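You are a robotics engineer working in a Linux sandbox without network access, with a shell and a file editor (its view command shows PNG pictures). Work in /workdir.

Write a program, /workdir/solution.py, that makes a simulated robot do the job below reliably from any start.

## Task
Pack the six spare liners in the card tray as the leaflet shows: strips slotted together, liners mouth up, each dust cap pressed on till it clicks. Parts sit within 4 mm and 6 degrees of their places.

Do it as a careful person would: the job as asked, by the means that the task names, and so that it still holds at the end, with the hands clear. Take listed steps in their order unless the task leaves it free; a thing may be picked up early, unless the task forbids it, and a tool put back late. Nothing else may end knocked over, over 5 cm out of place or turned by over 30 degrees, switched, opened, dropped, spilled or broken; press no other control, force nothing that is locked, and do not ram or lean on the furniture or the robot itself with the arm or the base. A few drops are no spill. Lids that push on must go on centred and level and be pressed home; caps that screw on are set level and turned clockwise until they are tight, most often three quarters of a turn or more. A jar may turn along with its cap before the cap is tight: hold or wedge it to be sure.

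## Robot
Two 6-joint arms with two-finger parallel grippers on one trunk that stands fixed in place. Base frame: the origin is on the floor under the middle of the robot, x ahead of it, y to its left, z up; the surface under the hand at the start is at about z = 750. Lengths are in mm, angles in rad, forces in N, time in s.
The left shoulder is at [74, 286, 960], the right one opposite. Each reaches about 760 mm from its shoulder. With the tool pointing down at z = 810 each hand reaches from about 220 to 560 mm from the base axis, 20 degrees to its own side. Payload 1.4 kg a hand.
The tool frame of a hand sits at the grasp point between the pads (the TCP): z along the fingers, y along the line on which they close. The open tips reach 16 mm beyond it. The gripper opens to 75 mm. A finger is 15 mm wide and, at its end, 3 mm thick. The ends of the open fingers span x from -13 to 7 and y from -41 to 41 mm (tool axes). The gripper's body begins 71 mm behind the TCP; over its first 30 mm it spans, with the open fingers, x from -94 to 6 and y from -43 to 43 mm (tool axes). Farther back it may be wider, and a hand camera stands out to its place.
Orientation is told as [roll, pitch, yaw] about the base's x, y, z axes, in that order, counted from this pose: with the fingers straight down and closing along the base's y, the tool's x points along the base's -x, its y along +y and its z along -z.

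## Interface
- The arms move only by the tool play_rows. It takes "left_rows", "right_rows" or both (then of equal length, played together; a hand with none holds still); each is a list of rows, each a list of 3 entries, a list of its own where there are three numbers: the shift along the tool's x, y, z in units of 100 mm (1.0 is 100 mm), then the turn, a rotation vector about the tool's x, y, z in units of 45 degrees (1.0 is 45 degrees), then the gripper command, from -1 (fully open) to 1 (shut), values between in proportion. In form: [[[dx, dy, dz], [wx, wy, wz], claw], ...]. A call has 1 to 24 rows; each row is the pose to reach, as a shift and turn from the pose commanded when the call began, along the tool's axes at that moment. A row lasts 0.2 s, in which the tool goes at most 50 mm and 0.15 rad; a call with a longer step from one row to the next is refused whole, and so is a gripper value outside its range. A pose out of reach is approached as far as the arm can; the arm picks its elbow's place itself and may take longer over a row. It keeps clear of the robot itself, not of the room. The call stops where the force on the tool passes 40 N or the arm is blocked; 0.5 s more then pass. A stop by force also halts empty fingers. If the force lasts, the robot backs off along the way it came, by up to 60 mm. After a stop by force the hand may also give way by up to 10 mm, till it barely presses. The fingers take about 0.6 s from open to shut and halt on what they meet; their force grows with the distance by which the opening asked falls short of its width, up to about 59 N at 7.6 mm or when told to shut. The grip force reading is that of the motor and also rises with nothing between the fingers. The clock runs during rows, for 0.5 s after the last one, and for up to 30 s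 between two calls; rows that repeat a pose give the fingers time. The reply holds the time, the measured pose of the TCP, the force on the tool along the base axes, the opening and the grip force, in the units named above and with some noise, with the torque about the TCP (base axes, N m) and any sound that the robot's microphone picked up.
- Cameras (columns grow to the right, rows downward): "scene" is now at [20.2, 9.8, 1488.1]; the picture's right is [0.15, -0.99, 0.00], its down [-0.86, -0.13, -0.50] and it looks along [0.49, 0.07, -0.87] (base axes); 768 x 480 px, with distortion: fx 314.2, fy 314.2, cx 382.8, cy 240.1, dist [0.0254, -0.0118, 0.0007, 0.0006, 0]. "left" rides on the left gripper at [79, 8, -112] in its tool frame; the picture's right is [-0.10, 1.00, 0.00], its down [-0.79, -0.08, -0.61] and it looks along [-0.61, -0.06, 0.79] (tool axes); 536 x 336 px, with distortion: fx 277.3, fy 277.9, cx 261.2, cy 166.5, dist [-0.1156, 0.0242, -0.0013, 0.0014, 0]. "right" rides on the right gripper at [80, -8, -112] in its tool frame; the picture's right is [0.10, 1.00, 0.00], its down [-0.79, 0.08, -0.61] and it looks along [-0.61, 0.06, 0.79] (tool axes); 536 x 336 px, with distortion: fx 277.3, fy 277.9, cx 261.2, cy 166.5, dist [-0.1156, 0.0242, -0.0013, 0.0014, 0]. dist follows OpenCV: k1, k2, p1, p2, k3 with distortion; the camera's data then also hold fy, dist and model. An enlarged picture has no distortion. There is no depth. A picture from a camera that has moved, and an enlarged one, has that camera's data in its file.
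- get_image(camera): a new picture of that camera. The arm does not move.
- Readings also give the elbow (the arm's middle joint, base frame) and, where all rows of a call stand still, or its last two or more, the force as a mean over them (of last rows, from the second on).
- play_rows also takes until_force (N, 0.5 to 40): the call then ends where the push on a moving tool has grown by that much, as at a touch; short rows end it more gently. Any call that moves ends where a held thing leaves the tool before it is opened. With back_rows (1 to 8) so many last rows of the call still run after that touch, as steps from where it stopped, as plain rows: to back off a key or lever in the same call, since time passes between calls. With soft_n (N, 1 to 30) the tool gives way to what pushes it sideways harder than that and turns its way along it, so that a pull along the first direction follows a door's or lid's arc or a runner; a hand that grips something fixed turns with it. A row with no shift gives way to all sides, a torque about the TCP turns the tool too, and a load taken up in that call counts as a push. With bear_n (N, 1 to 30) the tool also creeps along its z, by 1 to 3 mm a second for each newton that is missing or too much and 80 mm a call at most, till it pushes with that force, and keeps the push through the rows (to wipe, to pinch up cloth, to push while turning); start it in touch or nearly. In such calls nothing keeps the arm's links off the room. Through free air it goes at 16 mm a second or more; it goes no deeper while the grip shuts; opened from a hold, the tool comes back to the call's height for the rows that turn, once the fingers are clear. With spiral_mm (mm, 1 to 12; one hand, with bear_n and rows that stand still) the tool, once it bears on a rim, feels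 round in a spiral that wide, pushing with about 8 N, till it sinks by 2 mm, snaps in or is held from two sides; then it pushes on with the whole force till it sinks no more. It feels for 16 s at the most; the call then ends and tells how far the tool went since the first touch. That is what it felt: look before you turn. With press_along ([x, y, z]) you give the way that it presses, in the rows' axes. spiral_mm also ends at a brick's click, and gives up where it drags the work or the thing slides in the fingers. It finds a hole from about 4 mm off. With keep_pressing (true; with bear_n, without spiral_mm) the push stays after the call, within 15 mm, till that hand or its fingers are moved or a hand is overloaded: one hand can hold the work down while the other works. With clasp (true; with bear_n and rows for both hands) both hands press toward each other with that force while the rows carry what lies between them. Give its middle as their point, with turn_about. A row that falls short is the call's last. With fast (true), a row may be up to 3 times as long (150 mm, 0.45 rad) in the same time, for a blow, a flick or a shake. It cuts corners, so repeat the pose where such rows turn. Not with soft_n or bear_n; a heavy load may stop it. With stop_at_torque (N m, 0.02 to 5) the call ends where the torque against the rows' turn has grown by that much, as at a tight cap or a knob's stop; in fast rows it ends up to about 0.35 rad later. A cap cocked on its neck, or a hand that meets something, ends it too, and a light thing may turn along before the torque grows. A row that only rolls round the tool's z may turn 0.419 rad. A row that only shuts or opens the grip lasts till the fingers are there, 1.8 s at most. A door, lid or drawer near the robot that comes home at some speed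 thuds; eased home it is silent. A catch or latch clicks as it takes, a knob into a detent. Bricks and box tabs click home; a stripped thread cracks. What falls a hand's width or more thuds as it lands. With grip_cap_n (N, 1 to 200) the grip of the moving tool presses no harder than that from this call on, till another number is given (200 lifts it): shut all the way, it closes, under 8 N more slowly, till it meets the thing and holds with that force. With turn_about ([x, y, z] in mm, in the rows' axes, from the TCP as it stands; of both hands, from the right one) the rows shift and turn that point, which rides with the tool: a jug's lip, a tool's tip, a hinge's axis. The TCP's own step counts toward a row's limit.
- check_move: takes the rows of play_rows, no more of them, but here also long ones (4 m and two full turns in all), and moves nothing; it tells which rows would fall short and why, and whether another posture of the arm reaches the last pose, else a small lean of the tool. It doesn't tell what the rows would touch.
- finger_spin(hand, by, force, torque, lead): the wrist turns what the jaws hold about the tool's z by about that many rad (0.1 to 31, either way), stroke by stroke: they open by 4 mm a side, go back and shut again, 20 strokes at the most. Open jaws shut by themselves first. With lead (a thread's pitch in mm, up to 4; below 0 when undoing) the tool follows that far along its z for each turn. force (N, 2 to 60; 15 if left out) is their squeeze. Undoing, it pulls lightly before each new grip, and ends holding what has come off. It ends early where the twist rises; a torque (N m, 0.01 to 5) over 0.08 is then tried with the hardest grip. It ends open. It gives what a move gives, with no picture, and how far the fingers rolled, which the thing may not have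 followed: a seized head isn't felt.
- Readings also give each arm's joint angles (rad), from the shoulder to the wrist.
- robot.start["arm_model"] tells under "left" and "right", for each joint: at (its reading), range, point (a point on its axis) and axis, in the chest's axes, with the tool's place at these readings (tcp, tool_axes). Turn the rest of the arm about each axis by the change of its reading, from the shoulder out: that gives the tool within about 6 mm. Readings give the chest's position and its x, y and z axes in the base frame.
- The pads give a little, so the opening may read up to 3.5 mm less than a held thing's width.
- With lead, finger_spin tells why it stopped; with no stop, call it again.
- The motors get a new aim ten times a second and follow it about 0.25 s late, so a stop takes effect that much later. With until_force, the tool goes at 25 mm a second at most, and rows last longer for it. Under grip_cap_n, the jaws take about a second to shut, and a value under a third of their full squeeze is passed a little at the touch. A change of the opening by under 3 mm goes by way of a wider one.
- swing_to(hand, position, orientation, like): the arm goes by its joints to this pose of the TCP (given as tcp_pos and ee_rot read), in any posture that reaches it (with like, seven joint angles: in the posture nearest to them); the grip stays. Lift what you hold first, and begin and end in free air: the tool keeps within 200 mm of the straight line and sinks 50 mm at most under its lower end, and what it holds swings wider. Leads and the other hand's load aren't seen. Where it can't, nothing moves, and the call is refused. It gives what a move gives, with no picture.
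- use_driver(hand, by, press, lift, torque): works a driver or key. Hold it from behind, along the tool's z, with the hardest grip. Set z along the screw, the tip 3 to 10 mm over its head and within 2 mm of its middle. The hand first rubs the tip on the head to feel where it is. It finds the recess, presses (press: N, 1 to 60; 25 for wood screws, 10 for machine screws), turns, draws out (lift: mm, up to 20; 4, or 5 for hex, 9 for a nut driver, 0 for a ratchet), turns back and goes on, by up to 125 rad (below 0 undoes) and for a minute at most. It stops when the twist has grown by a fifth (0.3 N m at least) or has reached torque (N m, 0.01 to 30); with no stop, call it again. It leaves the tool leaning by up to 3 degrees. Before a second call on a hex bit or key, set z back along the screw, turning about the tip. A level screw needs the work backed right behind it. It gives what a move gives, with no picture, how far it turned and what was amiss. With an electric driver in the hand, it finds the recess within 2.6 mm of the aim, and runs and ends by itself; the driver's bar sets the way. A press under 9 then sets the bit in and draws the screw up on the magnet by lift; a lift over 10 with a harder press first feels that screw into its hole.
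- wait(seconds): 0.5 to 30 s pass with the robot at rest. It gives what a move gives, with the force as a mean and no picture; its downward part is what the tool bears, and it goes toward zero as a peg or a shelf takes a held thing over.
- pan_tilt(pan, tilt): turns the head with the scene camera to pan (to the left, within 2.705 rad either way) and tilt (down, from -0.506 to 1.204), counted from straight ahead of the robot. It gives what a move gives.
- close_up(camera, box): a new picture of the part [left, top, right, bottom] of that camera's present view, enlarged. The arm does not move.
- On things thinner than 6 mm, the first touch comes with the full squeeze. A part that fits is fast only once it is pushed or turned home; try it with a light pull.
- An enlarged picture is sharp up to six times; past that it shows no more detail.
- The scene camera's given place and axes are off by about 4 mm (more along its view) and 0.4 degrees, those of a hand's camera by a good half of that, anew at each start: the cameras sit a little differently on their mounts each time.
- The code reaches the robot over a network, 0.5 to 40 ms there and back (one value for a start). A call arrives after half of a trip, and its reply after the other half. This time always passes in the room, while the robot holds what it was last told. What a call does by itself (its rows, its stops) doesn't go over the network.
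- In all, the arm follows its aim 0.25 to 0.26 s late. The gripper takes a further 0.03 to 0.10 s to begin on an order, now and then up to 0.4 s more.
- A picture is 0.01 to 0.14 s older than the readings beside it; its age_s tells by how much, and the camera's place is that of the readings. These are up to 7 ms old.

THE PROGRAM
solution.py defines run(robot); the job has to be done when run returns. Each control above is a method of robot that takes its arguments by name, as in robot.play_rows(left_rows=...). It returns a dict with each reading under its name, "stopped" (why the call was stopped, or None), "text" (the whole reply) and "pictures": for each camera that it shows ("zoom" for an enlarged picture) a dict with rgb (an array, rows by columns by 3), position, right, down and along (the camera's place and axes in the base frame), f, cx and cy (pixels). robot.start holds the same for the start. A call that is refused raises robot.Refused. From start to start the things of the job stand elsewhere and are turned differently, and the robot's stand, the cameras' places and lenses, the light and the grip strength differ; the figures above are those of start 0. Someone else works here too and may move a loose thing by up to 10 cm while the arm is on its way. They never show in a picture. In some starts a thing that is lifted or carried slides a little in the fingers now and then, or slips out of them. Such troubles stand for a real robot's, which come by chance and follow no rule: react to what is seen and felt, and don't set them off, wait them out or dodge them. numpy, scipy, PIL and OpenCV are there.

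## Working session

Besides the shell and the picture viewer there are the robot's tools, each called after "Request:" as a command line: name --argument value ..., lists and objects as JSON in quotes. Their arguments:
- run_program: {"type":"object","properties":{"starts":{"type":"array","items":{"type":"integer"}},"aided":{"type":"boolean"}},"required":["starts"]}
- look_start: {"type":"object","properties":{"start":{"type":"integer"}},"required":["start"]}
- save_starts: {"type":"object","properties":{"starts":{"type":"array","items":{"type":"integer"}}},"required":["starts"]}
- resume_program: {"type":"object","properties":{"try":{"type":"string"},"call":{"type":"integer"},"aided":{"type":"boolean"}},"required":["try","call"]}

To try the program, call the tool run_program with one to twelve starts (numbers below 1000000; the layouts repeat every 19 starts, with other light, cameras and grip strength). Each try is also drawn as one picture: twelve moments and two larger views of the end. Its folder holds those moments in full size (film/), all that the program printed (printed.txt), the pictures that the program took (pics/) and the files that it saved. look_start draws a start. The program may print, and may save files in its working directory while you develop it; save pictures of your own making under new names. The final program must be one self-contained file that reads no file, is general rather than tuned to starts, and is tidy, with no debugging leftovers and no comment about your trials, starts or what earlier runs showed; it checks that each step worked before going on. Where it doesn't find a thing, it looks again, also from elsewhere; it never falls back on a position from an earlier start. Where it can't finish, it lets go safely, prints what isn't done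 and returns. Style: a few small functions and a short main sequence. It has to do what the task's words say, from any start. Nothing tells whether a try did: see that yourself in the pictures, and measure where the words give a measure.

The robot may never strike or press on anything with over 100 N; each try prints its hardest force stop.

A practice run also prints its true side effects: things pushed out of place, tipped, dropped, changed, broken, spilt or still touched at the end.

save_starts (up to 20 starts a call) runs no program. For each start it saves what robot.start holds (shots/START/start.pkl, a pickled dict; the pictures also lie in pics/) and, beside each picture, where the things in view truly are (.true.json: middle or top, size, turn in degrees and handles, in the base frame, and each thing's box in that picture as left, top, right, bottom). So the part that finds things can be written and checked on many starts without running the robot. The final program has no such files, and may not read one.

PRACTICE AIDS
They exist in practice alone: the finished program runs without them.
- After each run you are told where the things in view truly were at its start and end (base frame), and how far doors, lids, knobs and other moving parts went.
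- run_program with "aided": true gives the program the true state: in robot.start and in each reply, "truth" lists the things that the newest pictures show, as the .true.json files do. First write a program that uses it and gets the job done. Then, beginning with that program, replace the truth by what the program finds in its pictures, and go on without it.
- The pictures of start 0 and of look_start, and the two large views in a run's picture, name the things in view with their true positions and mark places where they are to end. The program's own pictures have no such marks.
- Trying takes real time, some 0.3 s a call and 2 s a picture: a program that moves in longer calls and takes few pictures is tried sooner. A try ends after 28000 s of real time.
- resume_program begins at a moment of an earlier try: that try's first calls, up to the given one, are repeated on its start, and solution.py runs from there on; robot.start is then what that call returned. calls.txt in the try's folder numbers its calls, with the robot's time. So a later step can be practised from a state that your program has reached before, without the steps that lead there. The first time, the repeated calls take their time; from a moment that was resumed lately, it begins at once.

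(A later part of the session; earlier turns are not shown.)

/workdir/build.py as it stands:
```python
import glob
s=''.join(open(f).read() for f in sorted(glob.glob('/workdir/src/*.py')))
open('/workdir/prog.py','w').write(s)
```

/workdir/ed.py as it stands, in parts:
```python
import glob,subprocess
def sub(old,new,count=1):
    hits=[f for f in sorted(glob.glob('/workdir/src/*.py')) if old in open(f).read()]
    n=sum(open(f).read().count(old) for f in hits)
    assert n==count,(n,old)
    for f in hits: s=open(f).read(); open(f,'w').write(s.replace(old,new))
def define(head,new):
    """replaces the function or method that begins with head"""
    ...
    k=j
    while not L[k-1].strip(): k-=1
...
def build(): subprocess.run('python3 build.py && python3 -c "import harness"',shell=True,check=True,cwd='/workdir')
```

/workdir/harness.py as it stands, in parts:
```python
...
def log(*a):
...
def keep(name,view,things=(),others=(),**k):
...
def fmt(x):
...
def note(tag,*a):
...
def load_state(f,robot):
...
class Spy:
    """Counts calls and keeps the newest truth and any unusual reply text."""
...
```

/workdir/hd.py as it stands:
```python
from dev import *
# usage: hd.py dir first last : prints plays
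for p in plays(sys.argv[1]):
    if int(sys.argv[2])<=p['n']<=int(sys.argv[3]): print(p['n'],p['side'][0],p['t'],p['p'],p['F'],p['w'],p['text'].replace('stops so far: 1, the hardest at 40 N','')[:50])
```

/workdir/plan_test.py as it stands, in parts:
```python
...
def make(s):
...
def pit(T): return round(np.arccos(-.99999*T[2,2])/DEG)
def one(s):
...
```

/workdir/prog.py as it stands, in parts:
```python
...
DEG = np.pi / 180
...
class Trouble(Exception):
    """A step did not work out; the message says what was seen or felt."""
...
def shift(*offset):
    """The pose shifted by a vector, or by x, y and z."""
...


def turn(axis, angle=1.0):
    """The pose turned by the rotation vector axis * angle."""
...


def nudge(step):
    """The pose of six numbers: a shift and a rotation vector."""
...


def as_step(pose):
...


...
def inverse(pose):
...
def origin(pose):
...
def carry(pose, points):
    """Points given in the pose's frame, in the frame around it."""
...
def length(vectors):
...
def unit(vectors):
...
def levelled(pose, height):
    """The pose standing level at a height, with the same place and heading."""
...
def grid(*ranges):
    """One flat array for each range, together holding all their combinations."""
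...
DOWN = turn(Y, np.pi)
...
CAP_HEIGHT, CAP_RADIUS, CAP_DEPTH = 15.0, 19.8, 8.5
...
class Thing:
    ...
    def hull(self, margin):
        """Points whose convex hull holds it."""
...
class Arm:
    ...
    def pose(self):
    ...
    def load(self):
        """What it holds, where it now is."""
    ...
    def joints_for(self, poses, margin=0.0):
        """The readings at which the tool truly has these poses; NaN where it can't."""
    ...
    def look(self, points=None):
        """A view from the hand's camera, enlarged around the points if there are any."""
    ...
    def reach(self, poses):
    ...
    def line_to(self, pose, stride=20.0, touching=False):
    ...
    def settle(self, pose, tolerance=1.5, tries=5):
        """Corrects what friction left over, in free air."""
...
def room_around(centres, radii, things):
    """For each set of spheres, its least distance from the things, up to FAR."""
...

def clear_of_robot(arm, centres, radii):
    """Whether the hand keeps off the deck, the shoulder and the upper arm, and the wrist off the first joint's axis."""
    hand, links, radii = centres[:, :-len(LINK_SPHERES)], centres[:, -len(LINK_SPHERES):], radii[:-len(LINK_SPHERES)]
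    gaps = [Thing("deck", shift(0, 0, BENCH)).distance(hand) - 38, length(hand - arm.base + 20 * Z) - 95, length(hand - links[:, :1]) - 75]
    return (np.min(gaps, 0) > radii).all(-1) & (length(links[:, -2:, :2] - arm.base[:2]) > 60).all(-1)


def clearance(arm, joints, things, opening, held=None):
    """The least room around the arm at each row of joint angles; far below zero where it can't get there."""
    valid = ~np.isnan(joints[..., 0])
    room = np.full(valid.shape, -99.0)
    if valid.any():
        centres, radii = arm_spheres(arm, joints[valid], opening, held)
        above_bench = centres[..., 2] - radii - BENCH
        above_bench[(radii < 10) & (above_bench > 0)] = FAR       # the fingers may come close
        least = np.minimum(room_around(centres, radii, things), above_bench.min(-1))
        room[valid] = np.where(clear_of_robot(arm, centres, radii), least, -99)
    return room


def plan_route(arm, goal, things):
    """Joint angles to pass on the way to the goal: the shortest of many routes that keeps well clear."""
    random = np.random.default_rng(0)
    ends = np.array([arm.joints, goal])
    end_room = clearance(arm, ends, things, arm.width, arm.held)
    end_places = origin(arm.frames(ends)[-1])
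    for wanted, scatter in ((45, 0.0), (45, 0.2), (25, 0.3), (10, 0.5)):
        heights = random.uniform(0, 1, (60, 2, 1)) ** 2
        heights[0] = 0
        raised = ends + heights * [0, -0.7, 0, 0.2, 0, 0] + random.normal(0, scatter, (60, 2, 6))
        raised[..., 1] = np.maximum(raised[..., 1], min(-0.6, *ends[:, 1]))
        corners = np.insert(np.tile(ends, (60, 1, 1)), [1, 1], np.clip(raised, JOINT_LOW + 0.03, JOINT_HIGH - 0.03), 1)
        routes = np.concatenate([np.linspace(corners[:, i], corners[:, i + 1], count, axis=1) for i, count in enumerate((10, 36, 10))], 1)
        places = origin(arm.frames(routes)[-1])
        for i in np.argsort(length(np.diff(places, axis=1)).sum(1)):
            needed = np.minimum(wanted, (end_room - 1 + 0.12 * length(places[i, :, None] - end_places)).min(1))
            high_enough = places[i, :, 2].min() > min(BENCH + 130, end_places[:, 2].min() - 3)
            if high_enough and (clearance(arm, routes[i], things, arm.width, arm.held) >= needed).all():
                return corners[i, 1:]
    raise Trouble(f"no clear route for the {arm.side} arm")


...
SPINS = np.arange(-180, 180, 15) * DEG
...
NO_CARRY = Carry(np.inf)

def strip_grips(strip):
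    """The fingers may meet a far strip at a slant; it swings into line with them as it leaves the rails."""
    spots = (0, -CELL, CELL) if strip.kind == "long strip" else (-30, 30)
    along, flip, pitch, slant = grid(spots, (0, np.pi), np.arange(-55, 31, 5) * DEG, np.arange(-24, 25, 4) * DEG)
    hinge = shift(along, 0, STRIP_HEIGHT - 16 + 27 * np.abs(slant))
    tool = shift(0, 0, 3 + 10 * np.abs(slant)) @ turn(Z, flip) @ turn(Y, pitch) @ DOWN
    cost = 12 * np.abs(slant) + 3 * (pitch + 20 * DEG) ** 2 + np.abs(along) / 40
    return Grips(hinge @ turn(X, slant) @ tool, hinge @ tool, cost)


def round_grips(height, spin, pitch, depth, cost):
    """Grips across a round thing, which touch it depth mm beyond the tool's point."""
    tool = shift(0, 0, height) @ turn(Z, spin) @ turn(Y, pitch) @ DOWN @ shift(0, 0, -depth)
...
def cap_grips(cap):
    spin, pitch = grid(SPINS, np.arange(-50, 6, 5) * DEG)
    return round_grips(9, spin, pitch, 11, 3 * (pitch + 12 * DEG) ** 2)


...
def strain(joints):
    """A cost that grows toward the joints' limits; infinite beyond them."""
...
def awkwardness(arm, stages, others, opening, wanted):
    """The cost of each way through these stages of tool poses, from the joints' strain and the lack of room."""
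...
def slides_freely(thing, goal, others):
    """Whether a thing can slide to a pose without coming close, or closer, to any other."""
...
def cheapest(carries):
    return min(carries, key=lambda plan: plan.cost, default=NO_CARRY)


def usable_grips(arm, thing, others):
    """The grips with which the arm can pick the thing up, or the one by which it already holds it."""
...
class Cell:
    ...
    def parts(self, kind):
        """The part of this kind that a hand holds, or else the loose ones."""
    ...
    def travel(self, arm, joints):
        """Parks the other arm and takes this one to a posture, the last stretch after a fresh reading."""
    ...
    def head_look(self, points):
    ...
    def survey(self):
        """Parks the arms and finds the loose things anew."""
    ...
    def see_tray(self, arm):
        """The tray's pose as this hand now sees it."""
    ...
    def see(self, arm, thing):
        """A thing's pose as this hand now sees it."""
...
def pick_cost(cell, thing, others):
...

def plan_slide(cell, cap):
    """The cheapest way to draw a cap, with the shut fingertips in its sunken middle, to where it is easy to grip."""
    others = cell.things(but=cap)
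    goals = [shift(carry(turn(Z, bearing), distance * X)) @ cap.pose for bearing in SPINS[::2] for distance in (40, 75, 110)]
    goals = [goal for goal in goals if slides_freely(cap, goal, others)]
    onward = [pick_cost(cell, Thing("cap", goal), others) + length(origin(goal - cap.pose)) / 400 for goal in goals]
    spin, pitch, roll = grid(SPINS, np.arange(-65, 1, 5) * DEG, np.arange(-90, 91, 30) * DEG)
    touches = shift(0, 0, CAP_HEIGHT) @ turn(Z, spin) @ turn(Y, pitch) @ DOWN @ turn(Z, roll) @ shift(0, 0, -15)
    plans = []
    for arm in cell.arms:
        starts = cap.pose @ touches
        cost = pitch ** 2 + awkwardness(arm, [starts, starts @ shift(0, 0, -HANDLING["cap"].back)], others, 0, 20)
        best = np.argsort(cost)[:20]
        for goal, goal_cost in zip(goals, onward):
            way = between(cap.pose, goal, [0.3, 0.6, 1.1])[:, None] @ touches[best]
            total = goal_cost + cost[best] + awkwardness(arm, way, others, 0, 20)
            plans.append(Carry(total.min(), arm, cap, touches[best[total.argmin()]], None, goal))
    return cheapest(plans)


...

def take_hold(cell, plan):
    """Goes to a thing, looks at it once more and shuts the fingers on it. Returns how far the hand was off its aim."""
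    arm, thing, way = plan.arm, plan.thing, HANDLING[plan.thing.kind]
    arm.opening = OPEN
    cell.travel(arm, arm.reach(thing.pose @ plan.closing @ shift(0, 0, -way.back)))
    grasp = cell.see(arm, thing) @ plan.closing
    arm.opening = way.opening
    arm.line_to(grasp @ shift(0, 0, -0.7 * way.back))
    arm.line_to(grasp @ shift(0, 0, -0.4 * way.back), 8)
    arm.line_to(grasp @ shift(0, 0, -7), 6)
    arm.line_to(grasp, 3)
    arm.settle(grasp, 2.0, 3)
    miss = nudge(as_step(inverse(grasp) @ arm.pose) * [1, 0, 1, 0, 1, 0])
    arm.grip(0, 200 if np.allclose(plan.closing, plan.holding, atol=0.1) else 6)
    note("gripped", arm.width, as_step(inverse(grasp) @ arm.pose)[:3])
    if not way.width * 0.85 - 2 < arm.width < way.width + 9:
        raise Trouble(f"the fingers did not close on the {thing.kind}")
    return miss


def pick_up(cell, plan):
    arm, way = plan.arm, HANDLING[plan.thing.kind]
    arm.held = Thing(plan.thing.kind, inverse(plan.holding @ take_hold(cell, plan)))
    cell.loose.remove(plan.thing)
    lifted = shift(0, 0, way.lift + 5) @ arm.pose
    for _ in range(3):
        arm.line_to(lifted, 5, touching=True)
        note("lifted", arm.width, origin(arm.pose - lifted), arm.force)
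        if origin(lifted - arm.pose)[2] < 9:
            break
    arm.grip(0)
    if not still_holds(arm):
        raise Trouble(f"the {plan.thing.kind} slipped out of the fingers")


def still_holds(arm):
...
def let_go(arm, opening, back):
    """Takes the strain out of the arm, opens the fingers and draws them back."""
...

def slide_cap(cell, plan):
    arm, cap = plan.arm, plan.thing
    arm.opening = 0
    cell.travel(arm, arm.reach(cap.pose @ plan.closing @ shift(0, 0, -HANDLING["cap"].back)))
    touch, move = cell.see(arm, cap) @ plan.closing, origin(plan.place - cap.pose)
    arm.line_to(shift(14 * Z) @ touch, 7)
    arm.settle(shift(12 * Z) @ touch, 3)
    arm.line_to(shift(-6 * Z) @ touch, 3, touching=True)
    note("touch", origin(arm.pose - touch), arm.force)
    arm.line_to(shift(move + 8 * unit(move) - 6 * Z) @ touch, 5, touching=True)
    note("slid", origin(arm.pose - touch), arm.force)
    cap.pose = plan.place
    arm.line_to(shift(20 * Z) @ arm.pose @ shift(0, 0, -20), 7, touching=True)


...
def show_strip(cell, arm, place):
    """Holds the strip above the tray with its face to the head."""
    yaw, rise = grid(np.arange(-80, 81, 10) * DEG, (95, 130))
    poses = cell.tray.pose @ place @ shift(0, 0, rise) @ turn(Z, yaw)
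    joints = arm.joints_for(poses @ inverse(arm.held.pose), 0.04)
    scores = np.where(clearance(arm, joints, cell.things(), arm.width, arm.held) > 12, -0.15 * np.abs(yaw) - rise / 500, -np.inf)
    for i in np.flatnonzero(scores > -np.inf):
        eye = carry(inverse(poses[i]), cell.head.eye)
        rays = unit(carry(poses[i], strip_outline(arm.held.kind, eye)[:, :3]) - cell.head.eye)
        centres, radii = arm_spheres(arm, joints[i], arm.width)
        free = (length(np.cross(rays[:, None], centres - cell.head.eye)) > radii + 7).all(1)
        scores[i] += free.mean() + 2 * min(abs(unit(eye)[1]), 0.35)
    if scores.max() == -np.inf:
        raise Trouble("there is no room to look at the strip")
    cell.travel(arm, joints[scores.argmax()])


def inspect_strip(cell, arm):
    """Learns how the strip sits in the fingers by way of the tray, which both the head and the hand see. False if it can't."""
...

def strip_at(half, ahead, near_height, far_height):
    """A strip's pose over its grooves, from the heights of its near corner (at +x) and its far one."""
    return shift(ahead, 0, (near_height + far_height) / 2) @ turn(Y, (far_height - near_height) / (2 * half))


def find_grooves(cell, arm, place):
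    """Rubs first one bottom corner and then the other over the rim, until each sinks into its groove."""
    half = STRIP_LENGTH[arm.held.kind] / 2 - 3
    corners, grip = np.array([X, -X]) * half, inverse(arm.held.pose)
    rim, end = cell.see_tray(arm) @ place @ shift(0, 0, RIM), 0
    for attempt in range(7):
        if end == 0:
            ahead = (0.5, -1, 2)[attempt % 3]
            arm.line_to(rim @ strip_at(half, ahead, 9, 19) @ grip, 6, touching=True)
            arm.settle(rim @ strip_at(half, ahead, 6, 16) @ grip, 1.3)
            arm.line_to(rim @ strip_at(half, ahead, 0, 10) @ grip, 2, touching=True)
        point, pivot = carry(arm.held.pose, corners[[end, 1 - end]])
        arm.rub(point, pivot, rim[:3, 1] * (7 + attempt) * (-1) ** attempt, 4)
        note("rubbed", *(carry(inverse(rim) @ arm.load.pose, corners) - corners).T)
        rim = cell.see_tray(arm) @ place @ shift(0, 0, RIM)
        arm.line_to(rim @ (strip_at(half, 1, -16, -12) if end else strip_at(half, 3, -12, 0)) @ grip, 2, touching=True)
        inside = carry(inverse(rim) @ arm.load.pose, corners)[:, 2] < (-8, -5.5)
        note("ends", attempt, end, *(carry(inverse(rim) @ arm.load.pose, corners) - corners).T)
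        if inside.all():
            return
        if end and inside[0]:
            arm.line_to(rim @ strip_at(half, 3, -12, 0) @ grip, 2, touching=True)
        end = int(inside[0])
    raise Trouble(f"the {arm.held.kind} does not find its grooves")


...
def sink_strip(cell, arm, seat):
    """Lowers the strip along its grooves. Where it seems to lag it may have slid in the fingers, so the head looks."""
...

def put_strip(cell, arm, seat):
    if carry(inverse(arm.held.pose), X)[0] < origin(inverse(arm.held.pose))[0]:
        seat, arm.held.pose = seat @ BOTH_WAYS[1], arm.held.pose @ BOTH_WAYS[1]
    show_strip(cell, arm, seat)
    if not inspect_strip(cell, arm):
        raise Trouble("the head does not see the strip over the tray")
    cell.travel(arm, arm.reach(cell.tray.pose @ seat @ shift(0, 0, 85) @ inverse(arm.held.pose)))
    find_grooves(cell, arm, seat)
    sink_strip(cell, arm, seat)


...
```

```bash
cd /workdir && grep -A14 'SETBACK #273' runs/026_start16/log.txt | ./lg 130; python3 hd.py runs/026_start16 270 274; grep -h -E '_held' runs/030_start16/log.txt | ./lg | cut -c1-70 | head -14; grep -c . runs/030_start16/log.txt; for d in runs/03*; do echo -n "${d#runs/}: "; awk '/PLAN.*cap/{if($0!~/tilt1[0-9][0-9]/)n=0} /_lip\]/{n++} /DONE cap/{printf "%d ",n} END{print ""}' $d/log.txt; done
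```

```text
SETBACK #273 t548 the left arm stopped in row 9 (left hand): the held thing left the tool; the commanded pose is now the measured 
  [059_headtray] [-1.2 0.4 0 -0.1 -0.1 -0.2] 0.92 231 err[7.5 -6.2 0] tilt 0/0
fallen ((1.4776822998235744), (603), (99))
  [060_stock] missing [0, 0, 0, -4]
PLAN #282 t556 left liner 0.33 [484 388 750] -> [495 -74 753] pitch [35 35]
  [061_see] [-0.3 -0.8 -0.2 0.3 0 0] 0.80 93 err[9.3 -6.6 -0.7] tilt 0/0
gripped 56.10 [2.8 -2.3 0.1]
lifted 56.10 [-4.7 -1.8 -7] [-0.7 -0.4 -2.3]
  [062_headtray] [0.1 0 0 -0.1 -0.2 0] 0.93 199 err[7.6 -6.2 0] tilt 0/0
  [063_held] [2.1 0.9 -1.5 2.4 1.1 0] 0.56 61 err[9 -10.2 -0.6] tilt 3/2
down [0.8 -1.1 2.5] [-3.5 2.8 -0.6]
DONE liner err[3.6 57.1 -0.5] tilt 0/0
STATE 306 606.8
PLAN #306 t607 right liner 0.21 [312 179 750] -> [370 -147 753] pitch [30 30]
  [064_see] [-0.6 6.5 3 0.5 0.1 0] 0.70 86 err[7.5 0.5 3.4] tilt 0/0
270 l 541.8 [454.3, 407.0, 830.9] [0.1, -0.9, 1.1] 55.7 
271 l 545.0 [456.0, 407.0, 873.3] [-0.2, -0.3, -2.7] 55.7 
272 l 546.3 [456.0, 407.3, 874.0] [1.2, -0.6, -3.3] 55.7 
273 l 548.5 [518.8, 300.2, 917.9] [1.8, -0.6, 0.0] 0.0 stopped in row 9 (left hand): the held thing left 
274 l 550.0 [518.7, 300.9, 917.8] [1.3, 0.0, 0.3] 12.0 
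  [057_held] [9.6 1.8 0.2 0.6 -1 0] 0.80 44 err[11.2 -13.8 2.5] tilt 2
  [060_held] [3.7 -2.2 -0.8 -1.2 -2.4 0] 0.76 42 err[7.9 -9.9 0.7] til
  [063_held] [-1.8 -0.8 -0.9 0.7 -0.2 0] 0.65 36 err[9 -9.2 0.5] tilt 
  [069_held] [0 -0.4 -0.5 -1.9 0.8 0] 0.64 35 err[9.3 -7.4 0.8] tilt 2
  [072_held] [-0.8 0.1 0.3 1.9 0.5 0] 0.81 44 err[8.7 -7.5 1.2] tilt 2
  [075_held] [4.6 -4.8 -1.2 -1.9 -2.9 0] 0.64 35 err[7.2 -8.7 -0.2] ti
  [077_held] [-1.6 2.6 3.8 0.3 0.5 0] 0.94 46 err[5.9 -7 1.3] tilt 0/0
  [080_held] [-2.2 -0.3 2.9 0.2 0.6 0] 0.94 46 err[7.8 -9.4 1.4] tilt 
  [083_held] [-0.8 1 1.3 -0.1 1 0] 0.96 50 err[7 -6.3 1.8] tilt 1/1
  [086_held] [0.8 0.5 1 2.3 0.6 0] 0.96 47 err[8.6 -6 1.2] tilt 3/0
  [089_held] [0.8 1.6 0.3 0.1 0.6 0] 0.98 49 err[6.2 -7.9 3.5] tilt 1/
272
030_start0: 1 1 1 1 1 1 
030_start13: 2 1 1 1 6 1 
030_start16: 1 1 1 1 1 
030_start3: 1 1 1 1 
031_start1: 
031_start10: 1 14 1 1 1 7 
031_start14: 1 3 2 1 1 
031_start4: 3 4 2 1 1 
```

```bash
cd /workdir && grep -A12 'PLAN #199' runs/031_start4/log.txt | ./lg 200; python3 hd.py runs/031_start4 203 219
```

```text
PLAN #199 t420 right short strip 4.21 [623 -116 756] -> [393 8 753] pitch [41.8 40]
  [050_see] [1.1 0.9 -0.4 -0.1 0 0] 0.94 144 err[8.6 1.4 -0.4] tilt 0/0
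gripped 5.90 [0.8 2.8 1.3]
lifted 4.10 [-1.2 -2 -31.5] [-1.4 1.9 -7.8]
lifted 4.10 [-1.2 -2.5 -30.9] [0.9 1.3 -7.4]
lifted 4.10 [-1.5 -2.6 -29.8] [3.9 1.8 -5.9]
   ! 213 stopped in row 7 (right hand): the force on the tool passed its limit at 40 N (the readings are from after the stop); the commanded pose is now the measured one
SETBACK #213 t446 the right arm stopped in row 7 (right hand): the force on the tool passed its limit at 40 N (the readings are from after the stop); the commanded pose is now the measured one @ put_s
  [051_headtray] [0.5 -3.3 -0.2 0.1 -0.3 -0.3] 0.90 302 err[6.6 3.2 -0.2] tilt 0/0
PLAN #219 t456 right short strip 0.00 [16 0 65] tilt140 -> [394 5 753] pitch [179.2 40.2]
  [052_tray] [0 3 1.2 0.3 -0.3 0.2] 0.99 157 err[6.1 6 1.2] tilt 0/0
  [053_far_strip] [-7.6 0.4 3.4 0.4 4.2 -0.3] 0.85 135 err[5.8 3.7 1] tilt 4/5
  [054_tray] [-0.5 -0.8 -0.3 0.1 -0.2 0] 0.99 169 err[5.8 5.2 -0.3] tilt 0/0
203 r 426.1 [611.9, -179.1, 846.9] [-1.0, -0.7, 0.0] 29.6 
204 r 427.8 [619.2, -168.0, 840.1] [-2.7, 0.1, 0.8] 29.6 
205 r 429.7 [619.6, -156.5, 819.4] [-6.2, -0.1, -0.2] 29.6 
206 r 431.2 [618.1, -151.9, 819.2] [-5.1, -0.1, 0.8] 29.6 
207 r 432.2 [619.4, -152.3, 816.8] [-5.6, 0.0, 0.1] 29.6 
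208 r 434.9 [617.6, -152.2, 815.4] [-4.8, -0.9, 2.4] 5.9 
209 r 437.4 [616.2, -154.1, 818.8] [-1.4, 1.9, -7.8] 4.1 
210 r 439.9 [616.2, -154.6, 819.3] [0.9, 1.3, -7.4] 4.1 
211 r 442.5 [615.9, -154.7, 820.4] [3.9, 1.8, -5.9] 4.1 
212 r 443.8 [614.5, -154.7, 821.2] [4.1, 1.3, -5.6] 2.2 
213 r 445.7 [609.9, -147.2, 821.6] [-2.9, 0.1, -3.1] 4.8  | stopped in row 7 (right hand): the force on the
214 r 447.9 [609.7, -150.9, 824.9] [2.9, 2.3, -12.8] 3.7 
215 r 450.0 [609.1, -150.8, 826.6] [3.7, 0.7, -9.0] 3.0 
216 r 452.1 [608.1, -150.7, 828.3] [-2.0, 2.1, -12.2] 2.2 
217 r 454.2 [608.6, -150.6, 830.9] [1.3, -0.4, -7.0] 1.9 
218 r 456.4 [606.4, -150.0, 843.3] [0.9, 1.0, -2.0] 1.9 
```

```bash
cd /workdir && cat > t.py <<'E'
from ed import *
define("def clear_of_robot(", '''
def own_room(arm, centres, radii):
    """How far the hand keeps off the deck, the shoulder and the upper arm, and the wrist off the first joint's axis."""
    hand, links, radii = centres[:, :-len(LINK_SPHERES)], centres[:, -len(LINK_SPHERES):], radii[:-len(LINK_SPHERES)]
    gaps = [Thing("deck", shift(0, 0, BENCH)).distance(hand) - 38, length(hand - arm.base + 20 * Z) - 95, length(hand - links[:, :1]) - 75]
    return np.minimum((np.min(gaps, 0) - radii).min(-1), length(links[:, -2:, :2] - arm.base[:2]).min(-1) - 60)
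''')
sub('''        least = np.minimum(room_around(centres, radii, things), above_bench.min(-1))
        room[valid] = np.where(clear_of_robot(arm, centres, radii), least, -99)
''','''        own = own_room(arm, centres, radii)
        room[valid] = np.min([room_around(centres, radii, things), above_bench.min(-1), np.where(own > 0, FAR, own)], 0)
''')
sub('''            needed = np.minimum(wanted, (end_room - 1 + 0.12 * length(places[i, :, None] - end_places)).min(1))
''','''            away = length(places[i, :, None] - end_places)
            needed = np.minimum(wanted, np.minimum(np.maximum(end_room, 0) + 0.12 * away, end_room + 0.6 * away).min(1) - 1)
''')
define("def strip_grips(", '''
def strip_grips(strip):
    """A far strip is met at a slant and only by its top edge, so that it can swing into line as it leaves the rails."""
    spots = (0, -CELL, CELL) if strip.kind == "long strip" else (-30, 30)
    along, flip, pitch, slant = grid(spots, (0, np.pi), np.arange(-55, 31, 5) * DEG, np.arange(-24, 25, 4) * DEG)
    askew = np.abs(slant) > 5 * DEG
    overlap = np.where(askew, 12, 28)
    hinge = shift(along, 0, STRIP_HEIGHT - overlap / 2)
    tool = shift(0, 0, 15.5 - overlap / 2) @ turn(Z, flip) @ turn(Y, pitch) @ DOWN
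    cost = 12 * np.abs(slant) + askew + 3 * (pitch + 20 * DEG) ** 2 + np.abs(along) / 40
    return Grips(hinge @ shift(0, 3 * askew * np.sign(slant), 0) @ turn(X, slant) @ tool, hinge @ tool, cost)
''')
sub("np.allclose(plan.closing, plan.holding, atol=0.1) else 6)","np.allclose(plan.closing, plan.holding, atol=0.12) else 3)")
sub('''            break
    arm.grip(0)
    if not still_holds(arm):''','''            break
    if origin(lifted - arm.pose)[2] > 20:
        cell.loose.append(plan.thing)
        let_go(arm, way.opening, way.back)
        raise Trouble(f"the {plan.thing.kind} does not come up")
    arm.grip(0)
    if not still_holds(arm):''')
define("def plan_slide(", '''
def plan_slide(cell, cap):
    """The cheapest way to sweep a cap, with the flat of the shut fingers, to where it is easy to grip."""
    slope, lean, face = grid(np.arange(0, 51, 10) * DEG, np.arange(-65, 66, 5) * DEG, (-90 * DEG, 90 * DEG))
    turned = turn(Y, slope) @ turn(X, lean) @ turn(Z, face) @ DOWN
    beyond = (6 * np.abs(turned[:, 2, 0]) - 10) / turned[:, 2, 2]
    touches = shift(-CAP_RADIUS - 3 - 3 * slope, 0, 13) @ turned @ shift(0, 0, beyond - 15)
    others, back, plans = cell.things(but=cap), shift(0, 0, -HANDLING["cap"].back), []
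    for bearing, distance in itertools.product(SPINS[::2], (40, 75, 110)):
        ahead = carry(turn(Z, bearing), X)
        goal = shift(distance * ahead) @ cap.pose
        onward = pick_cost(cell, Thing("cap", goal), others) if slides_freely(cap, goal, others) else np.inf
        for arm in cell.arms if onward < np.inf else []:
            way = shift(np.outer([-10, distance / 2, distance], ahead) + origin(cap.pose))[:, None] @ turn(Z, bearing) @ touches
            cost = onward + distance / 300 + slope ** 2 + lean ** 2 / 2 + awkwardness(arm, [*way, way[0] @ back, way[2] @ back], others, 0, 18)
            plans.append(Carry(cost.min(), arm, cap, inverse(cap.pose) @ way[0, cost.argmin()], None, goal))
    return cheapest(plans)
''')
define("def take_hold(", '''
def approach(cell, plan, opening):
    """Goes to a thing, looks at it once more and brings the fingers in. Returns the pose aimed at."""
    arm, back = plan.arm, HANDLING[plan.thing.kind].back
    arm.opening = OPEN
    cell.travel(arm, arm.reach(plan.thing.pose @ plan.closing @ shift(0, 0, -back)))
    aim = cell.see(arm, plan.thing) @ plan.closing
    arm.opening = opening
    for distance, stride in ((0.7 * back, 20), (0.4 * back, 8), (7, 6), (0, 3)):
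        arm.line_to(aim @ shift(0, 0, -distance), stride)
    arm.settle(aim, 2.0, 3)
    return aim


def shut_on(arm, kind, aim, force=200):
    """Shuts the fingers on a thing. Returns how far the hand was off its aim."""
    miss = nudge(as_step(inverse(aim) @ arm.pose) * [1, 0, 1, 0, 1, 0])
    arm.grip(0, force)
    note("gripped", arm.width, as_step(inverse(aim) @ arm.pose)[:3])
    if not HANDLING[kind].width * 0.85 - 2 < arm.width < HANDLING[kind].width + 9:
        raise Trouble(f"the fingers did not close on the {kind}")
    return miss
''')
sub('''    arm.held = Thing(plan.thing.kind, inverse(plan.holding @ take_hold(cell, plan)))
''','''    askew = plan.closing[:3, 1] @ plan.holding[:3, 1] < np.cos(5 * DEG)
    miss = shut_on(arm, plan.thing.kind, approach(cell, plan, way.opening), 3 if askew else 200)
    arm.held = Thing(plan.thing.kind, inverse(plan.holding @ miss))
''')
sub('''    take_hold(cell, plan)
''','''    shut_on(arm, "tray", approach(cell, plan, way.opening))
''')
sub('''    arm.opening = OPEN
    cell.travel(arm, arm.reach(plan.thing.pose @ plan.closing @ shift(0, 0, -back)))''','''    arm.opening = OPEN if opening else 0
    cell.travel(arm, arm.reach(plan.thing.pose @ plan.closing @ shift(0, 0, -back)))''')
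define("def slide_cap(", '''
def slide_cap(cell, plan):
    arm, move = plan.arm, origin(plan.place - plan.thing.pose)
    end = shift(move + 10 * unit(move)) @ approach(cell, plan, 0)
    arm.line_to(end, 5, touching=True)
    note("slid", origin(arm.pose - end), arm.force)
    plan.thing.pose = plan.place
    arm.line_to(shift(-6 * unit(move)) @ end @ shift(0, 0, -HANDLING["cap"].back), 7)
    cell.survey()
''')
define("def find_grooves(", '''
def rub_end(cell, arm, seat, end, stroke, then):
    """Rubs one bottom corner over the rim and moves on to a stance. Returns which of the corners have sunk."""
    half = STRIP_LENGTH[arm.held.kind] / 2 - 3
    corners = np.array([X, -X]) * half
    arm.rub(*carry(arm.held.pose, corners[[end, 1 - end]]), arm.load.pose[:3, 1] * stroke, 4)
    rim = cell.see_tray(arm) @ seat @ shift(0, 0, RIM)
    note("rubbed", *(carry(inverse(rim) @ arm.load.pose, corners) - corners).T)
    arm.line_to(rim @ strip_at(arm, *then), 2, touching=True)
    note("ends", end, *(carry(inverse(rim) @ arm.load.pose, corners) - corners).T)
    return carry(inverse(rim) @ arm.load.pose, corners)[:, 2] < (-8, -5.5)


def find_grooves(cell, arm, seat):
    """Gets first the near end into its groove and then, with that end drawn against the wall, the far one."""
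    for ahead, stroke in ((0, 7), (-2, -8), (1.5, 9), (-3.5, -10)):
        rim = cell.see_tray(arm) @ seat @ shift(0, 0, RIM)
        arm.line_to(rim @ strip_at(arm, ahead, 9, 19), 6, touching=True)
        arm.settle(rim @ strip_at(arm, ahead, 6, 16), 1.3)
        arm.line_to(rim @ strip_at(arm, ahead, 0, 10), 2, touching=True)
        sunk = rub_end(cell, arm, seat, 0, stroke, (3, -12, 0))
        for pull, way in ((3, -1), (6, 1)):
            if sunk[0] and not sunk[1]:
                if pull > 3:
                    arm.line_to(cell.see_tray(arm) @ seat @ shift(0, 0, RIM) @ strip_at(arm, pull, -12, 1), 2, touching=True)
                sunk = rub_end(cell, arm, seat, 1, way * stroke, (pull, -16, -12))
        if sunk.all():
            return
    raise Trouble(f"the {arm.held.kind} does not find its grooves")
''')
define("def strip_at(", '''
def strip_at(arm, ahead, near_height, far_height):
    """The tool's pose over the grooves, from the heights of the strip's near corner (at +x) and its far one."""
    pitch = (far_height - near_height) / (STRIP_LENGTH[arm.held.kind] - 6)
    return shift(ahead, 0, (near_height + far_height) / 2) @ turn(Y, pitch) @ inverse(arm.held.pose)
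''')
define("def put_strip(", '''
def strip_stages(tools):
    return [tools, tools @ shift(0, 0, -HANDLING["long strip"].back), shift(0, 0, HANDLING["long strip"].drop) @ tools]


def regrip_strip(cell, arm, seat):
    """Stands the strip on the bench between loose fingers, and shuts them where they hold it well for its seat."""
    now, grips, things = inverse(arm.held.pose), strip_grips(arm.held), cell.things()
    cost = grips.cost + awkwardness(arm, strip_stages(cell.tray.pose @ seat @ grips.closing), things, 20, 9)
    better = grips.closing[np.where(grips.closing[:, :3, 1] @ now[:3, 1] > np.cos(2 * DEG), cost, np.inf).argmin()]
    x, y, spin = grid(np.arange(250, 560, 30), np.arange(-480, 481, 30), SPINS)
    spots, spheres = shift(x, y, BENCH) @ turn(Z, spin), Thing(arm.held.kind, np.eye(4)).spheres()
    spots = spots[room_around(carry(spots, spheres[:, :3]), spheres[:, 3], things) > 20]
    cost = awkwardness(arm, [shift(0, 0, rise) @ spots @ grip for rise in (0, 40) for grip in (now, better)], things, 10, 35)
    spot = spots[(cost + length(origin(spots - cell.tray.pose)) / 1000).argmin()]
    cell.travel(arm, arm.reach(shift(0, 0, 40) @ spot @ now))
    arm.line_to(shift(0, 0, 8) @ spot @ now, 8)
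    arm.line_to(shift(0, 0, -5) @ spot @ now, 3, touching=True)
    note("stood", origin(spot), origin(inverse(spot) @ arm.load.pose), arm.force)
    spot, kind, arm.held = levelled(arm.load.pose, BENCH), arm.held.kind, None
    arm.grip(10)
    arm.line_to(spot @ better, 5)
    arm.settle(spot @ better, 2.0, 3)
    arm.held = Thing(kind, inverse(better @ shut_on(arm, kind, spot @ better)))
    arm.line_to(shift(0, 0, 40) @ spot @ better, 8)


def holds_well(cell, arm, seat):
    grip = inverse(arm.held.pose)
    cost = awkwardness(arm, strip_stages((cell.tray.pose @ seat @ grip)[None]), cell.things(), 20, 9)[0]
    return carry(grip, 15 * Z)[2] < STRIP_HEIGHT - 15 and cost < 4


def put_strip(cell, arm, seat):
    if arm.held.pose[0, 0] < 0:
        seat, arm.held.pose = seat @ BOTH_WAYS[1], arm.held.pose @ BOTH_WAYS[1]
    show_strip(cell, arm, seat)
    if not holds_well(cell, arm, seat):
        regrip_strip(cell, arm, seat)
        show_strip(cell, arm, seat)
    cell.travel(arm, arm.reach(cell.tray.pose @ seat @ shift(0, 0, 85) @ inverse(arm.held.pose)))
    find_grooves(cell, arm, seat)
    sink_strip(cell, arm, seat)
''')
sub('''    cell.travel(arm, joints[scores.argmax()])
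''','''    cell.travel(arm, joints[scores.argmax()])
    if not inspect_strip(cell, arm):
        raise Trouble("the head does not see the strip over the tray")
''')
sub('''"""Holds the strip above the tray with its face to the head."""''','''"""Holds the strip above the tray with its face to the head, and inspects it."""''')
sub("yaw, rise = grid(np.arange(-80, 81, 10) * DEG, (95, 130))","yaw, rise = grid(np.arange(-80, 81, 10) * DEG, (95, 110, 130))")
sub("-0.15 * np.abs(yaw) - rise / 500,","-0.15 * np.abs(yaw) + np.minimum(rise, 110) / 100,")
build()
E
python3 t.py && time python3 plan_test.py 1 4 14 15 16 8 6 2
```

```text
1: DRAGl13.5[-40, -60]-0 | r3.9/35 | r1.0/35 r1.3/35 BACK0.0 | l0.3/45 l0.3/35 l0.3/30 l0.2/30 l0.2/30 l0.2/30 | l0.0/15 l0.0/10 l0.5/35 r0.5/35 r0.5/35 SLIDEinfl/65[0, -110] r1.0/35 23s
4: DRAGl27.3[-60, -20]0 | r6.6/35 | r1.6/40 r4.9/35 BACK0.0 | l0.2/40 l0.2/30 l1.0/55 l0.2/30 l0.2/30 l0.2/30 | l0.3/30 l0.5/35 l0.2/20 r0.3/30 r0.2/25 SLIDEinfl/65[20, 34] l2.9/50 14s
14: | r4.1/40 | r1.3/45 r1.3/35 | l0.6/50 l0.3/30 l0.6/40 l0.3/30 l0.3/30 l0.2/30 | l0.1/20 l0.2/25 r0.5/35 r0.2/25 SLIDE1.3l/54[20, 34] l0.3/30 SLIDE6.7r/63[-34, 20] r3.0/50 18s
15: DRAGl4.8[-40, -20]12 | r0.4/35 | r0.8/25 r0.8/20 BACK0.0 | l0.4/50 l0.3/30 l0.8/50 l0.3/30 l0.2/30 l4.6/75f>L324,479 l2.5/55f | l0.0/10 l0.0/10 l0.0/15 r0.3/30 r0.2/25 SLIDE1.2r/45[20, -34] r0.5/35 29s
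16: | r0.7/15 | r0.8/20 r0.8/20 | l0.3/45 l0.3/35 l0.3/35 l0.3/35 l0.2/30 l0.2/30 | r0.1/20 r0.0/15 r0.0/10 r0.0/10 r0.3/5 SLIDE1.2l/46[-20, 34] r0.0/10 31s
8: | r3.8/25 | r0.8/20 r1.4/35 | l0.7/50 l0.3/30 l0.2/30 l0.3/30 l0.3/30 l0.2/30 | r0.3/30 r0.1/20 r0.1/20 r0.0/10 r0.2/25 SLIDE1.9r/52[-34, 20] r0.9/40 20s
6: DRAGl5.3[-20, 0]-12 | r0.7/20 | r0.8/25 r0.8/20 BACK0.0 | l0.3/45 l0.5/40 l0.2/30 l0.3/30 l0.2/30 l0.2/30 | l0.4/15 r0.3/30 r0.1/20 r0.0/15 r0.0/10 SLIDE1.2r/41[-34, -20] r0.5/35 25s
2: DRAGl13.5[-60, -60]12 | r4.0/40 | r0.8/30 r1.3/35 BACK0.1 | l0.2/40 l0.3/35 l0.3/35 l0.2/30 l0.2/30 l2.5/65f>290,330 l0.2/30 | l0.3/30 l0.0/15 l0.5/35 r0.7/35 r0.7/35 r0.7/40 23s
real	1m38.798s
user	3m3.818s
sys	0m3.961s
```

```bash
cd /workdir && cat > t.py <<'E'
from plan_test import *
def cands(cell,cap,future):
    slope, lean, face = grid(np.arange(-10, 61, 10) * DEG, np.arange(-80, 81, 5) * DEG, (-90 * DEG, 90 * DEG))
    turned = turn(Y, slope) @ turn(X, lean) @ turn(Z, face) @ DOWN
    beyond = np.minimum((6 * np.abs(turned[:, 2, 0]) - 10) / turned[:, 2, 2],9)
    touches = shift(-CAP_RADIUS - 3 - 3 * slope, 0, 13) @ turned @ shift(0, 0, beyond - 15)
    others, back, plans = cell.things(but=cap), shift(0, 0, -HANDLING["cap"].back), []
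    for bearing, distance in itertools.product(SPINS, (40, 75, 110,150)):
        ahead = carry(turn(Z, bearing), X)
        goal = shift(distance * ahead) @ cap.pose
        onward = pick_cost(cell, Thing("cap", goal), future) if slides_freely(cap, goal, others) else np.inf
        for arm in cell.arms if onward < np.inf else []:
            way = shift(np.outer([-10, distance / 2, distance], ahead) + origin(cap.pose))[:, None] @ turn(Z, bearing) @ touches
            S=np.array([*way, way[0] @ back, way[2] @ back])
            cost = onward + distance / 300 + slope ** 2 + lean ** 2 / 2 + awkwardness(arm, S, others, 0, 18); i=cost.argmin()
            q=arm.joints_for(S[:,i])
            plans.append((cost[i],f'{arm.side[0]} b{bearing/DEG:.0f} d{distance} onward{onward:.1f} slope{slope[i]/DEG:.0f} lean{lean[i]/DEG:.0f} strain{strain(q).max():.1f} room{clearance(arm,q,others,0).round()} q{q[0].round(2)}'))
    for c,t in sorted(plans)[:3]: print(f'   {c:.1f}',t)
for s,xy,dr in ((14,(739,-128),(0,0)),(1,(617,94),(-40,-60)),(4,(703,87),(-60,-20))):
    cell=make(s); cell.loose=[t for t in cell.loose if 'strip' not in t.kind]; cell.packed=[Thing(k,p) for k in SEATS for p in SEATS[k]]
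    cap=min(cell.parts('cap'),key=lambda c:length(origin(c.pose)[:2]-xy)); L=cell.loose
    future=cell.fixed+[Thing('tray',cell.tray.pose)]+cell.contents
    cell.loose=[cap]; print(s,'late'); cands(cell,cap,future)
    cell.loose=L; cell.packed=cell.packed[:3]; cell.tray.pose=shift(*dr,0)@cell.tray.pose
    print(s,'early pick',pick_cost(cell,cap,cell.things(but=cap))); cands(cell,cap,future)
E
python3 t.py
```

```text
14 late
   5.2 r b-135 d75 onward0.8 slope60 lean20 strain1.8 room[11.  8. 11. 22. 29.] q[ 0.2  1.5 -1.1 -0.   0.2  1.3]
   5.8 r b150 d40 onward3.0 slope40 lean-45 strain1.7 room[13. 13. 13. 40. 33.] q[ 0.2  1.4 -1.1  0.1  0.2 -1. ]
   5.9 r b-150 d40 onward1.4 slope60 lean10 strain2.0 room[14. 13.  8. 25. 23.] q[ 0.2  1.5 -1.1  0.   0.1  1.4]
14 early pick inf
   5.2 r b-135 d75 onward0.8 slope60 lean20 strain1.8 room[11.  8. 11. 22. 26.] q[ 0.2  1.5 -1.1 -0.   0.2  1.3]
   5.8 r b150 d40 onward3.0 slope40 lean-45 strain1.7 room[13. 13. 13. 40. 33.] q[ 0.2  1.4 -1.1  0.1  0.2 -1. ]
   5.9 r b-150 d40 onward1.4 slope60 lean10 strain2.0 room[14. 13.  8. 25. 23.] q[ 0.2  1.5 -1.1  0.   0.1  1.4]
1 late
   inf l b-105 d110 onward1.5 slope-10 lean-80 straininf room[-99. -99. -99. -99. -99.] q[nan nan nan nan nan nan]
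   inf l b-105 d150 onward0.3 slope-10 lean-80 straininf room[-99. -99. -99. -99. -99.] q[nan nan nan nan nan nan]
   inf l b-60 d110 onward2.5 slope-10 lean-80 straininf room[-99. -99. -99. -99. -99.] q[nan nan nan nan nan nan]
1 early pick inf
   inf l b-60 d110 onward2.5 slope-10 lean-80 straininf room[-99. -99. -99. -99. -99.] q[nan nan nan nan nan nan]
   inf l b-60 d150 onward3.1 slope-10 lean-80 straininf room[-99. -99. -99. -99. -99.] q[nan nan nan nan nan nan]
   inf l b-60 d40 onward4.1 slope-10 lean-80 straininf room[-99. -99. -99. -99. -99.] q[nan nan nan nan nan nan]
4 late
   inf l b105 d110 onward0.7 slope-10 lean-80 strain0.4 room[-71. -71. -71. -63. -62.] q[-0.5  1.5 -0.9 -0.5  0.8 -0. ]
   inf l b105 d150 onward0.5 slope-10 lean-80 strain0.4 room[-71. -71. -71. -63. -62.] q[-0.5  1.5 -0.9 -0.5  0.8 -0. ]
   inf l b105 d40 onward1.4 slope-10 lean-80 strain0.4 room[-71. -71. -71. -63. -63.] q[-0.5  1.5 -0.9 -0.5  0.8 -0. ]
4 early pick 2.6819760643150996
   inf l b105 d40 onward1.4 slope-10 lean-80 strain0.4 room[-71. -71. -71. -63. -63.] q[-0.5  1.5 -0.9 -0.5  0.8 -0. ]
   inf l b105 d75 onward0.8 slope-10 lean-80 strain0.4 room[-71. -71. -71. -63. -62.] q[-0.5  1.5 -0.9 -0.5  0.8 -0. ]
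   inf l b120 d40 onward2.8 slope-10 lean-80 straininf room[-99. -99. -71. -99. -63.] q[nan nan nan nan nan nan]
```

```bash
cd /workdir && cat > t.py <<'E'
from plan_test import *
def rich(cap):
    spin, pitch, roll = grid(np.arange(-180,180,7.5)*DEG, np.arange(-60, 6, 2.5) * DEG, np.array([-8,0,8])*DEG)
    tool = shift(0, 0, 9) @ turn(Z, spin) @ turn(X,roll) @ turn(Y, pitch) @ DOWN @ shift(0, 0, -11)
    return Grips(tool, tool, 3 * (pitch + 12 * DEG) ** 2+5*np.abs(roll))
def info(cell,cap,o):
    best=(np.inf,'inf')
    for arm in cell.arms:
        g=usable_grips(arm,cap,o)
        if len(g.cost) and g.cost[0]<best[0]:
            T=cap.pose@g.closing[0]; q=arm.joints_for(T[None]); best=(g.cost[0],f'{arm.side[0]} {g.cost[0]:.1f} p{pit(T)} r{T[2,1]/DEG:.0f} elbow{q[0,2]:.2f} room{clearance(arm,q,o,66)[0]:.0f}')
    return best[1]
for s,xy,drs in ((14,(739,-128),[(0,0)]),(8,(712,-196),[(0,0)]),(15,(573,19),[(0,0),(-40,-20)]),(1,(617,94),[(0,0),(-40,-60),(-70,-60),(-100,-60)]),(4,(703,87),[(-60,-20),(-100,-40)])):
  for dr in drs:
    cell=make(s); cell.loose=[t for t in cell.loose if 'strip' not in t.kind]; cell.packed=[Thing(k,p) for k in STRIP_LENGTH for p in SEATS[k]]
    cap=min(cell.parts('cap'),key=lambda c:length(origin(c.pose)[:2]-xy)); cell.tray.pose=shift(*dr,0)@cell.tray.pose
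    o=cell.things(but=cap); out=[]
    for g in (cap_grips,rich):
        GRIPS['cap']=g; out+=[info(cell,cap,o),info(cell,cap,[t for t in o if t not in cell.loose])]
    print(s,dr,*out,sep=' | ')
E
python3 t.py
```

```text
14 | (0, 0) | inf | inf | inf | inf
8 | (0, 0) | r 3.6 p50 r0 elbow-1.04 room7 | r 3.6 p50 r0 elbow-1.04 room7 | r 2.0 p48 r0 elbow-0.94 room12 | r 2.0 p48 r0 elbow-0.94 room12
15 | (0, 0) | r 1.6 p30 r0 elbow-0.83 room7 | r 1.6 p30 r0 elbow-0.83 room7 | r 1.2 p30 r0 elbow-0.86 room10 | r 1.2 p30 r0 elbow-0.86 room10
15 | (-40, -20) | r 0.5 p35 r0 elbow-0.59 room32 | r 0.5 p35 r0 elbow-0.59 room32 | l 0.4 p33 r0 elbow-0.67 room15 | l 0.4 p33 r0 elbow-0.67 room15
1 | (0, 0) | inf | inf | inf | inf
1 | (-40, -60) | inf | l 0.5 p35 r0 elbow-0.64 room23 | inf | l 0.5 p33 r0 elbow-0.67 room12
1 | (-70, -60) | inf | l 0.5 p35 r0 elbow-0.64 room30 | inf | l 0.4 p33 r0 elbow-0.67 room16
1 | (-100, -60) | l 3.6 p45 r0 elbow-0.91 room13 | l 0.4 p30 r0 elbow-0.74 room24 | l 2.1 p43 r0 elbow-1.00 room14 | l 0.4 p30 r0 elbow-0.71 room15
4 | (-60, -20) | l 2.7 p50 r0 elbow-0.86 room7 | l 2.7 p50 r0 elbow-0.86 room7 | l 1.8 p48 r0 elbow-0.92 room14 | l 1.8 p48 r0 elbow-0.92 room14
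4 | (-100, -40) | l 2.4 p50 r0 elbow-0.76 room7 | l 2.4 p50 r0 elbow-0.76 room7 | l 1.7 p48 r0 elbow-0.89 room14 | l 1.7 p48 r0 elbow-0.89 room14
```

```bash
cd /workdir && cat > t.py <<'E'
from ed import *
sub("    return min(carries, key=lambda plan: plan.cost, default=NO_CARRY)","    return min([NO_CARRY, *carries], key=lambda plan: plan.cost)")
sub("spin, pitch = grid(SPINS, np.arange(-50, 6, 5) * DEG)","spin, pitch = grid(np.arange(-180, 180, 7.5) * DEG, np.r_[-50:-40:2.5, -40:6:5] * DEG)")
sub("grid(np.arange(0, 51, 10) * DEG, np.arange(-65, 66, 5)","grid(np.arange(0, 61, 10) * DEG, np.arange(-65, 66, 5)")
sub("    beyond = (6 * np.abs(turned[:, 2, 0]) - 10) / turned[:, 2, 2]","    beyond = np.minimum((6 * np.abs(turned[:, 2, 0]) - 10) / turned[:, 2, 2], 11)")
sub("itertools.product(SPINS[::2], (40, 75, 110))","itertools.product(SPINS, (40, 75, 110))")
build()
E
python3 t.py; cat > solution.py <<'E'
import sys; sys.path.insert(0,'/workdir')
from harness import *
def shot(cell,cap,name):
    v=cell.head_look(cap.hull(30)); keep(name,v)
    log(name,[t['centre'] for t in G['truth'] if 'cap' in t['name'] and t['centre'][2]<800])
def run(robot):
  try:
    cell=load_state('/workdir/runs/031_start14/s/496.pkl',Spy(robot)); cap=cell.parts('cap')[0]; arm=cell.arms[1]; others=cell.things(but=cap)
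    spin, pitch, roll = grid(SPINS, np.arange(-65, 1, 5) * DEG, np.arange(-90, 91, 30) * DEG)
    touches = shift(0, 0, CAP_HEIGHT) @ turn(Z, spin) @ turn(Y, pitch) @ DOWN @ turn(Z, roll) @ shift(0, 0, -15)
    S=cap.pose@touches; cost=pitch**2+awkwardness(arm,[S,S@shift(0,0,-50),shift(-20,-25,0)@S],others,0,20); i=cost.argmin(); log(cost[i],pitch[i]/DEG,roll[i]/DEG)
    arm.opening=0; cell.travel(arm,arm.reach(S[i]@shift(0,0,-50)))
    touch=cell.see(arm,cap)@touches[i]
    arm.line_to(shift(14*Z)@touch,7); arm.settle(shift(10*Z)@touch,2); shot(cell,cap,'above')
    arm.line_to(shift(-12*Z)@touch,3,touching=True); log('touch',fmt(origin(arm.pose-touch)),arm.force); shot(cell,cap,'touch'); keep('hand',arm.look(cap.hull(20)))
    for d in (10,18,26,34,42):
        arm.line_to(shift(-.6*d,-.8*d,-12)@touch,3,touching=True); log(d,fmt(origin(arm.pose-touch)),arm.force); shot(cell,cap,f'd{d}')
    arm.line_to(shift(20*Z)@arm.pose@shift(0,0,-20),7,touching=True)
    cell.survey()
    p=plan_slide(cell,cell.parts('cap')[0]); note('PLAN',p)
    a=approach(cell,p,0); log('at',fmt(origin(arm.pose-a)),arm.force); shot(cell,cap,'side')
    move=origin(p.place-p.thing.pose)
    for s in (.3,.6,1):
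        e=shift(s*(move+10*unit(move)))@a; arm.line_to(e,5,touching=True); log(s,fmt(origin(arm.pose-e)),arm.force); shot(cell,cap,f's{s}')
  except Exception: log(traceback.format_exc())
E
```

```text
(no output)
```

Request:
resume_program --try "031_start14" --call 496 --aided true

```text
start 14: the program ran to its end; ended at 1052 s after 44 calls; force stops 0; side effects: lt cap is still touched; picture: runs/032_start14/film.png
truly, at the start (base frame, mm): brown card tray middle [453.0, 74.0, 777.0], turned -174.0 degrees; long card strip middle [610.0, -120.0, 789.0], turned -90.0 degrees; short card strip middle [520.0, -120.0, 789.0], turned -90.0 degrees; short card strip middle [565.0, -120.0, 789.0], turned -90.0 degrees; spare glass liner middle [439.0, 212.0, 812.0], turned 9.0 degrees; spare glass liner middle [354.0, 314.0, 812.0], turned -36.0 degrees; spare glass liner middle [383.0, 441.0, 812.0], turned -91.0 degrees; spare glass liner middle [531.0, 219.0, 812.0], turned 121.0 degrees; spare glass liner middle [632.0, 543.0, 813.0], turned -137.0 degrees; yellow dust cap middle [613.0, 134.0, 758.0], turned -63.0 degrees; yellow dust cap middle [328.0, -90.0, 758.0], turned 137.0 degrees; yellow dust cap middle [545.0, -236.0, 758.0], turned 116.0 degrees; yellow dust cap middle [739.0, -128.0, 758.0], turned 147.0 degrees; yellow dust cap middle [370.0, -176.0, 758.0], turned 120.0 degrees; yellow dust cap middle [449.0, -225.0, 758.0], turned 125.0 degrees; small red jug middle [381.0, -789.0, 842.0], turned -70.0 degrees
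truly, at the end (base frame, mm): brown card tray middle [434.0, 65.0, 777.0], turned 177.0 degrees; long card strip middle [433.0, 65.0, 787.0], turned 177.0 degrees; short card strip middle [466.0, 63.0, 787.0], turned -93.0 degrees; short card strip middle [401.0, 67.0, 787.0], turned -93.0 degrees; spare glass liner middle [497.0, 31.0, 816.0], turned 4.0 degrees; spare glass liner middle [434.0, 97.0, 816.0], turned 51.0 degrees; spare glass liner middle [368.0, 98.0, 816.0], turned -145.0 degrees; spare glass liner middle [366.0, 38.0, 816.0], turned 116.0 degrees; spare glass liner middle [498.0, 96.0, 816.0], turned 76.0 degrees; spare glass liner middle [429.0, 35.0, 816.0], turned 151.0 degrees; yellow dust cap middle [434.0, 97.0, 877.0], turned -67.0 degrees; yellow dust cap middle [498.0, 96.0, 877.0], turned -93.0 degrees; yellow dust cap middle [429.0, 35.0, 877.0], turned -143.0 degrees; yellow dust cap middle [706.0, -119.0, 758.0], turned 147.0 degrees; yellow dust cap middle [497.0, 31.0, 877.0], turned 132.0 degrees; yellow dust cap middle [368.0, 98.0, 877.0], turned 92.0 degrees
```

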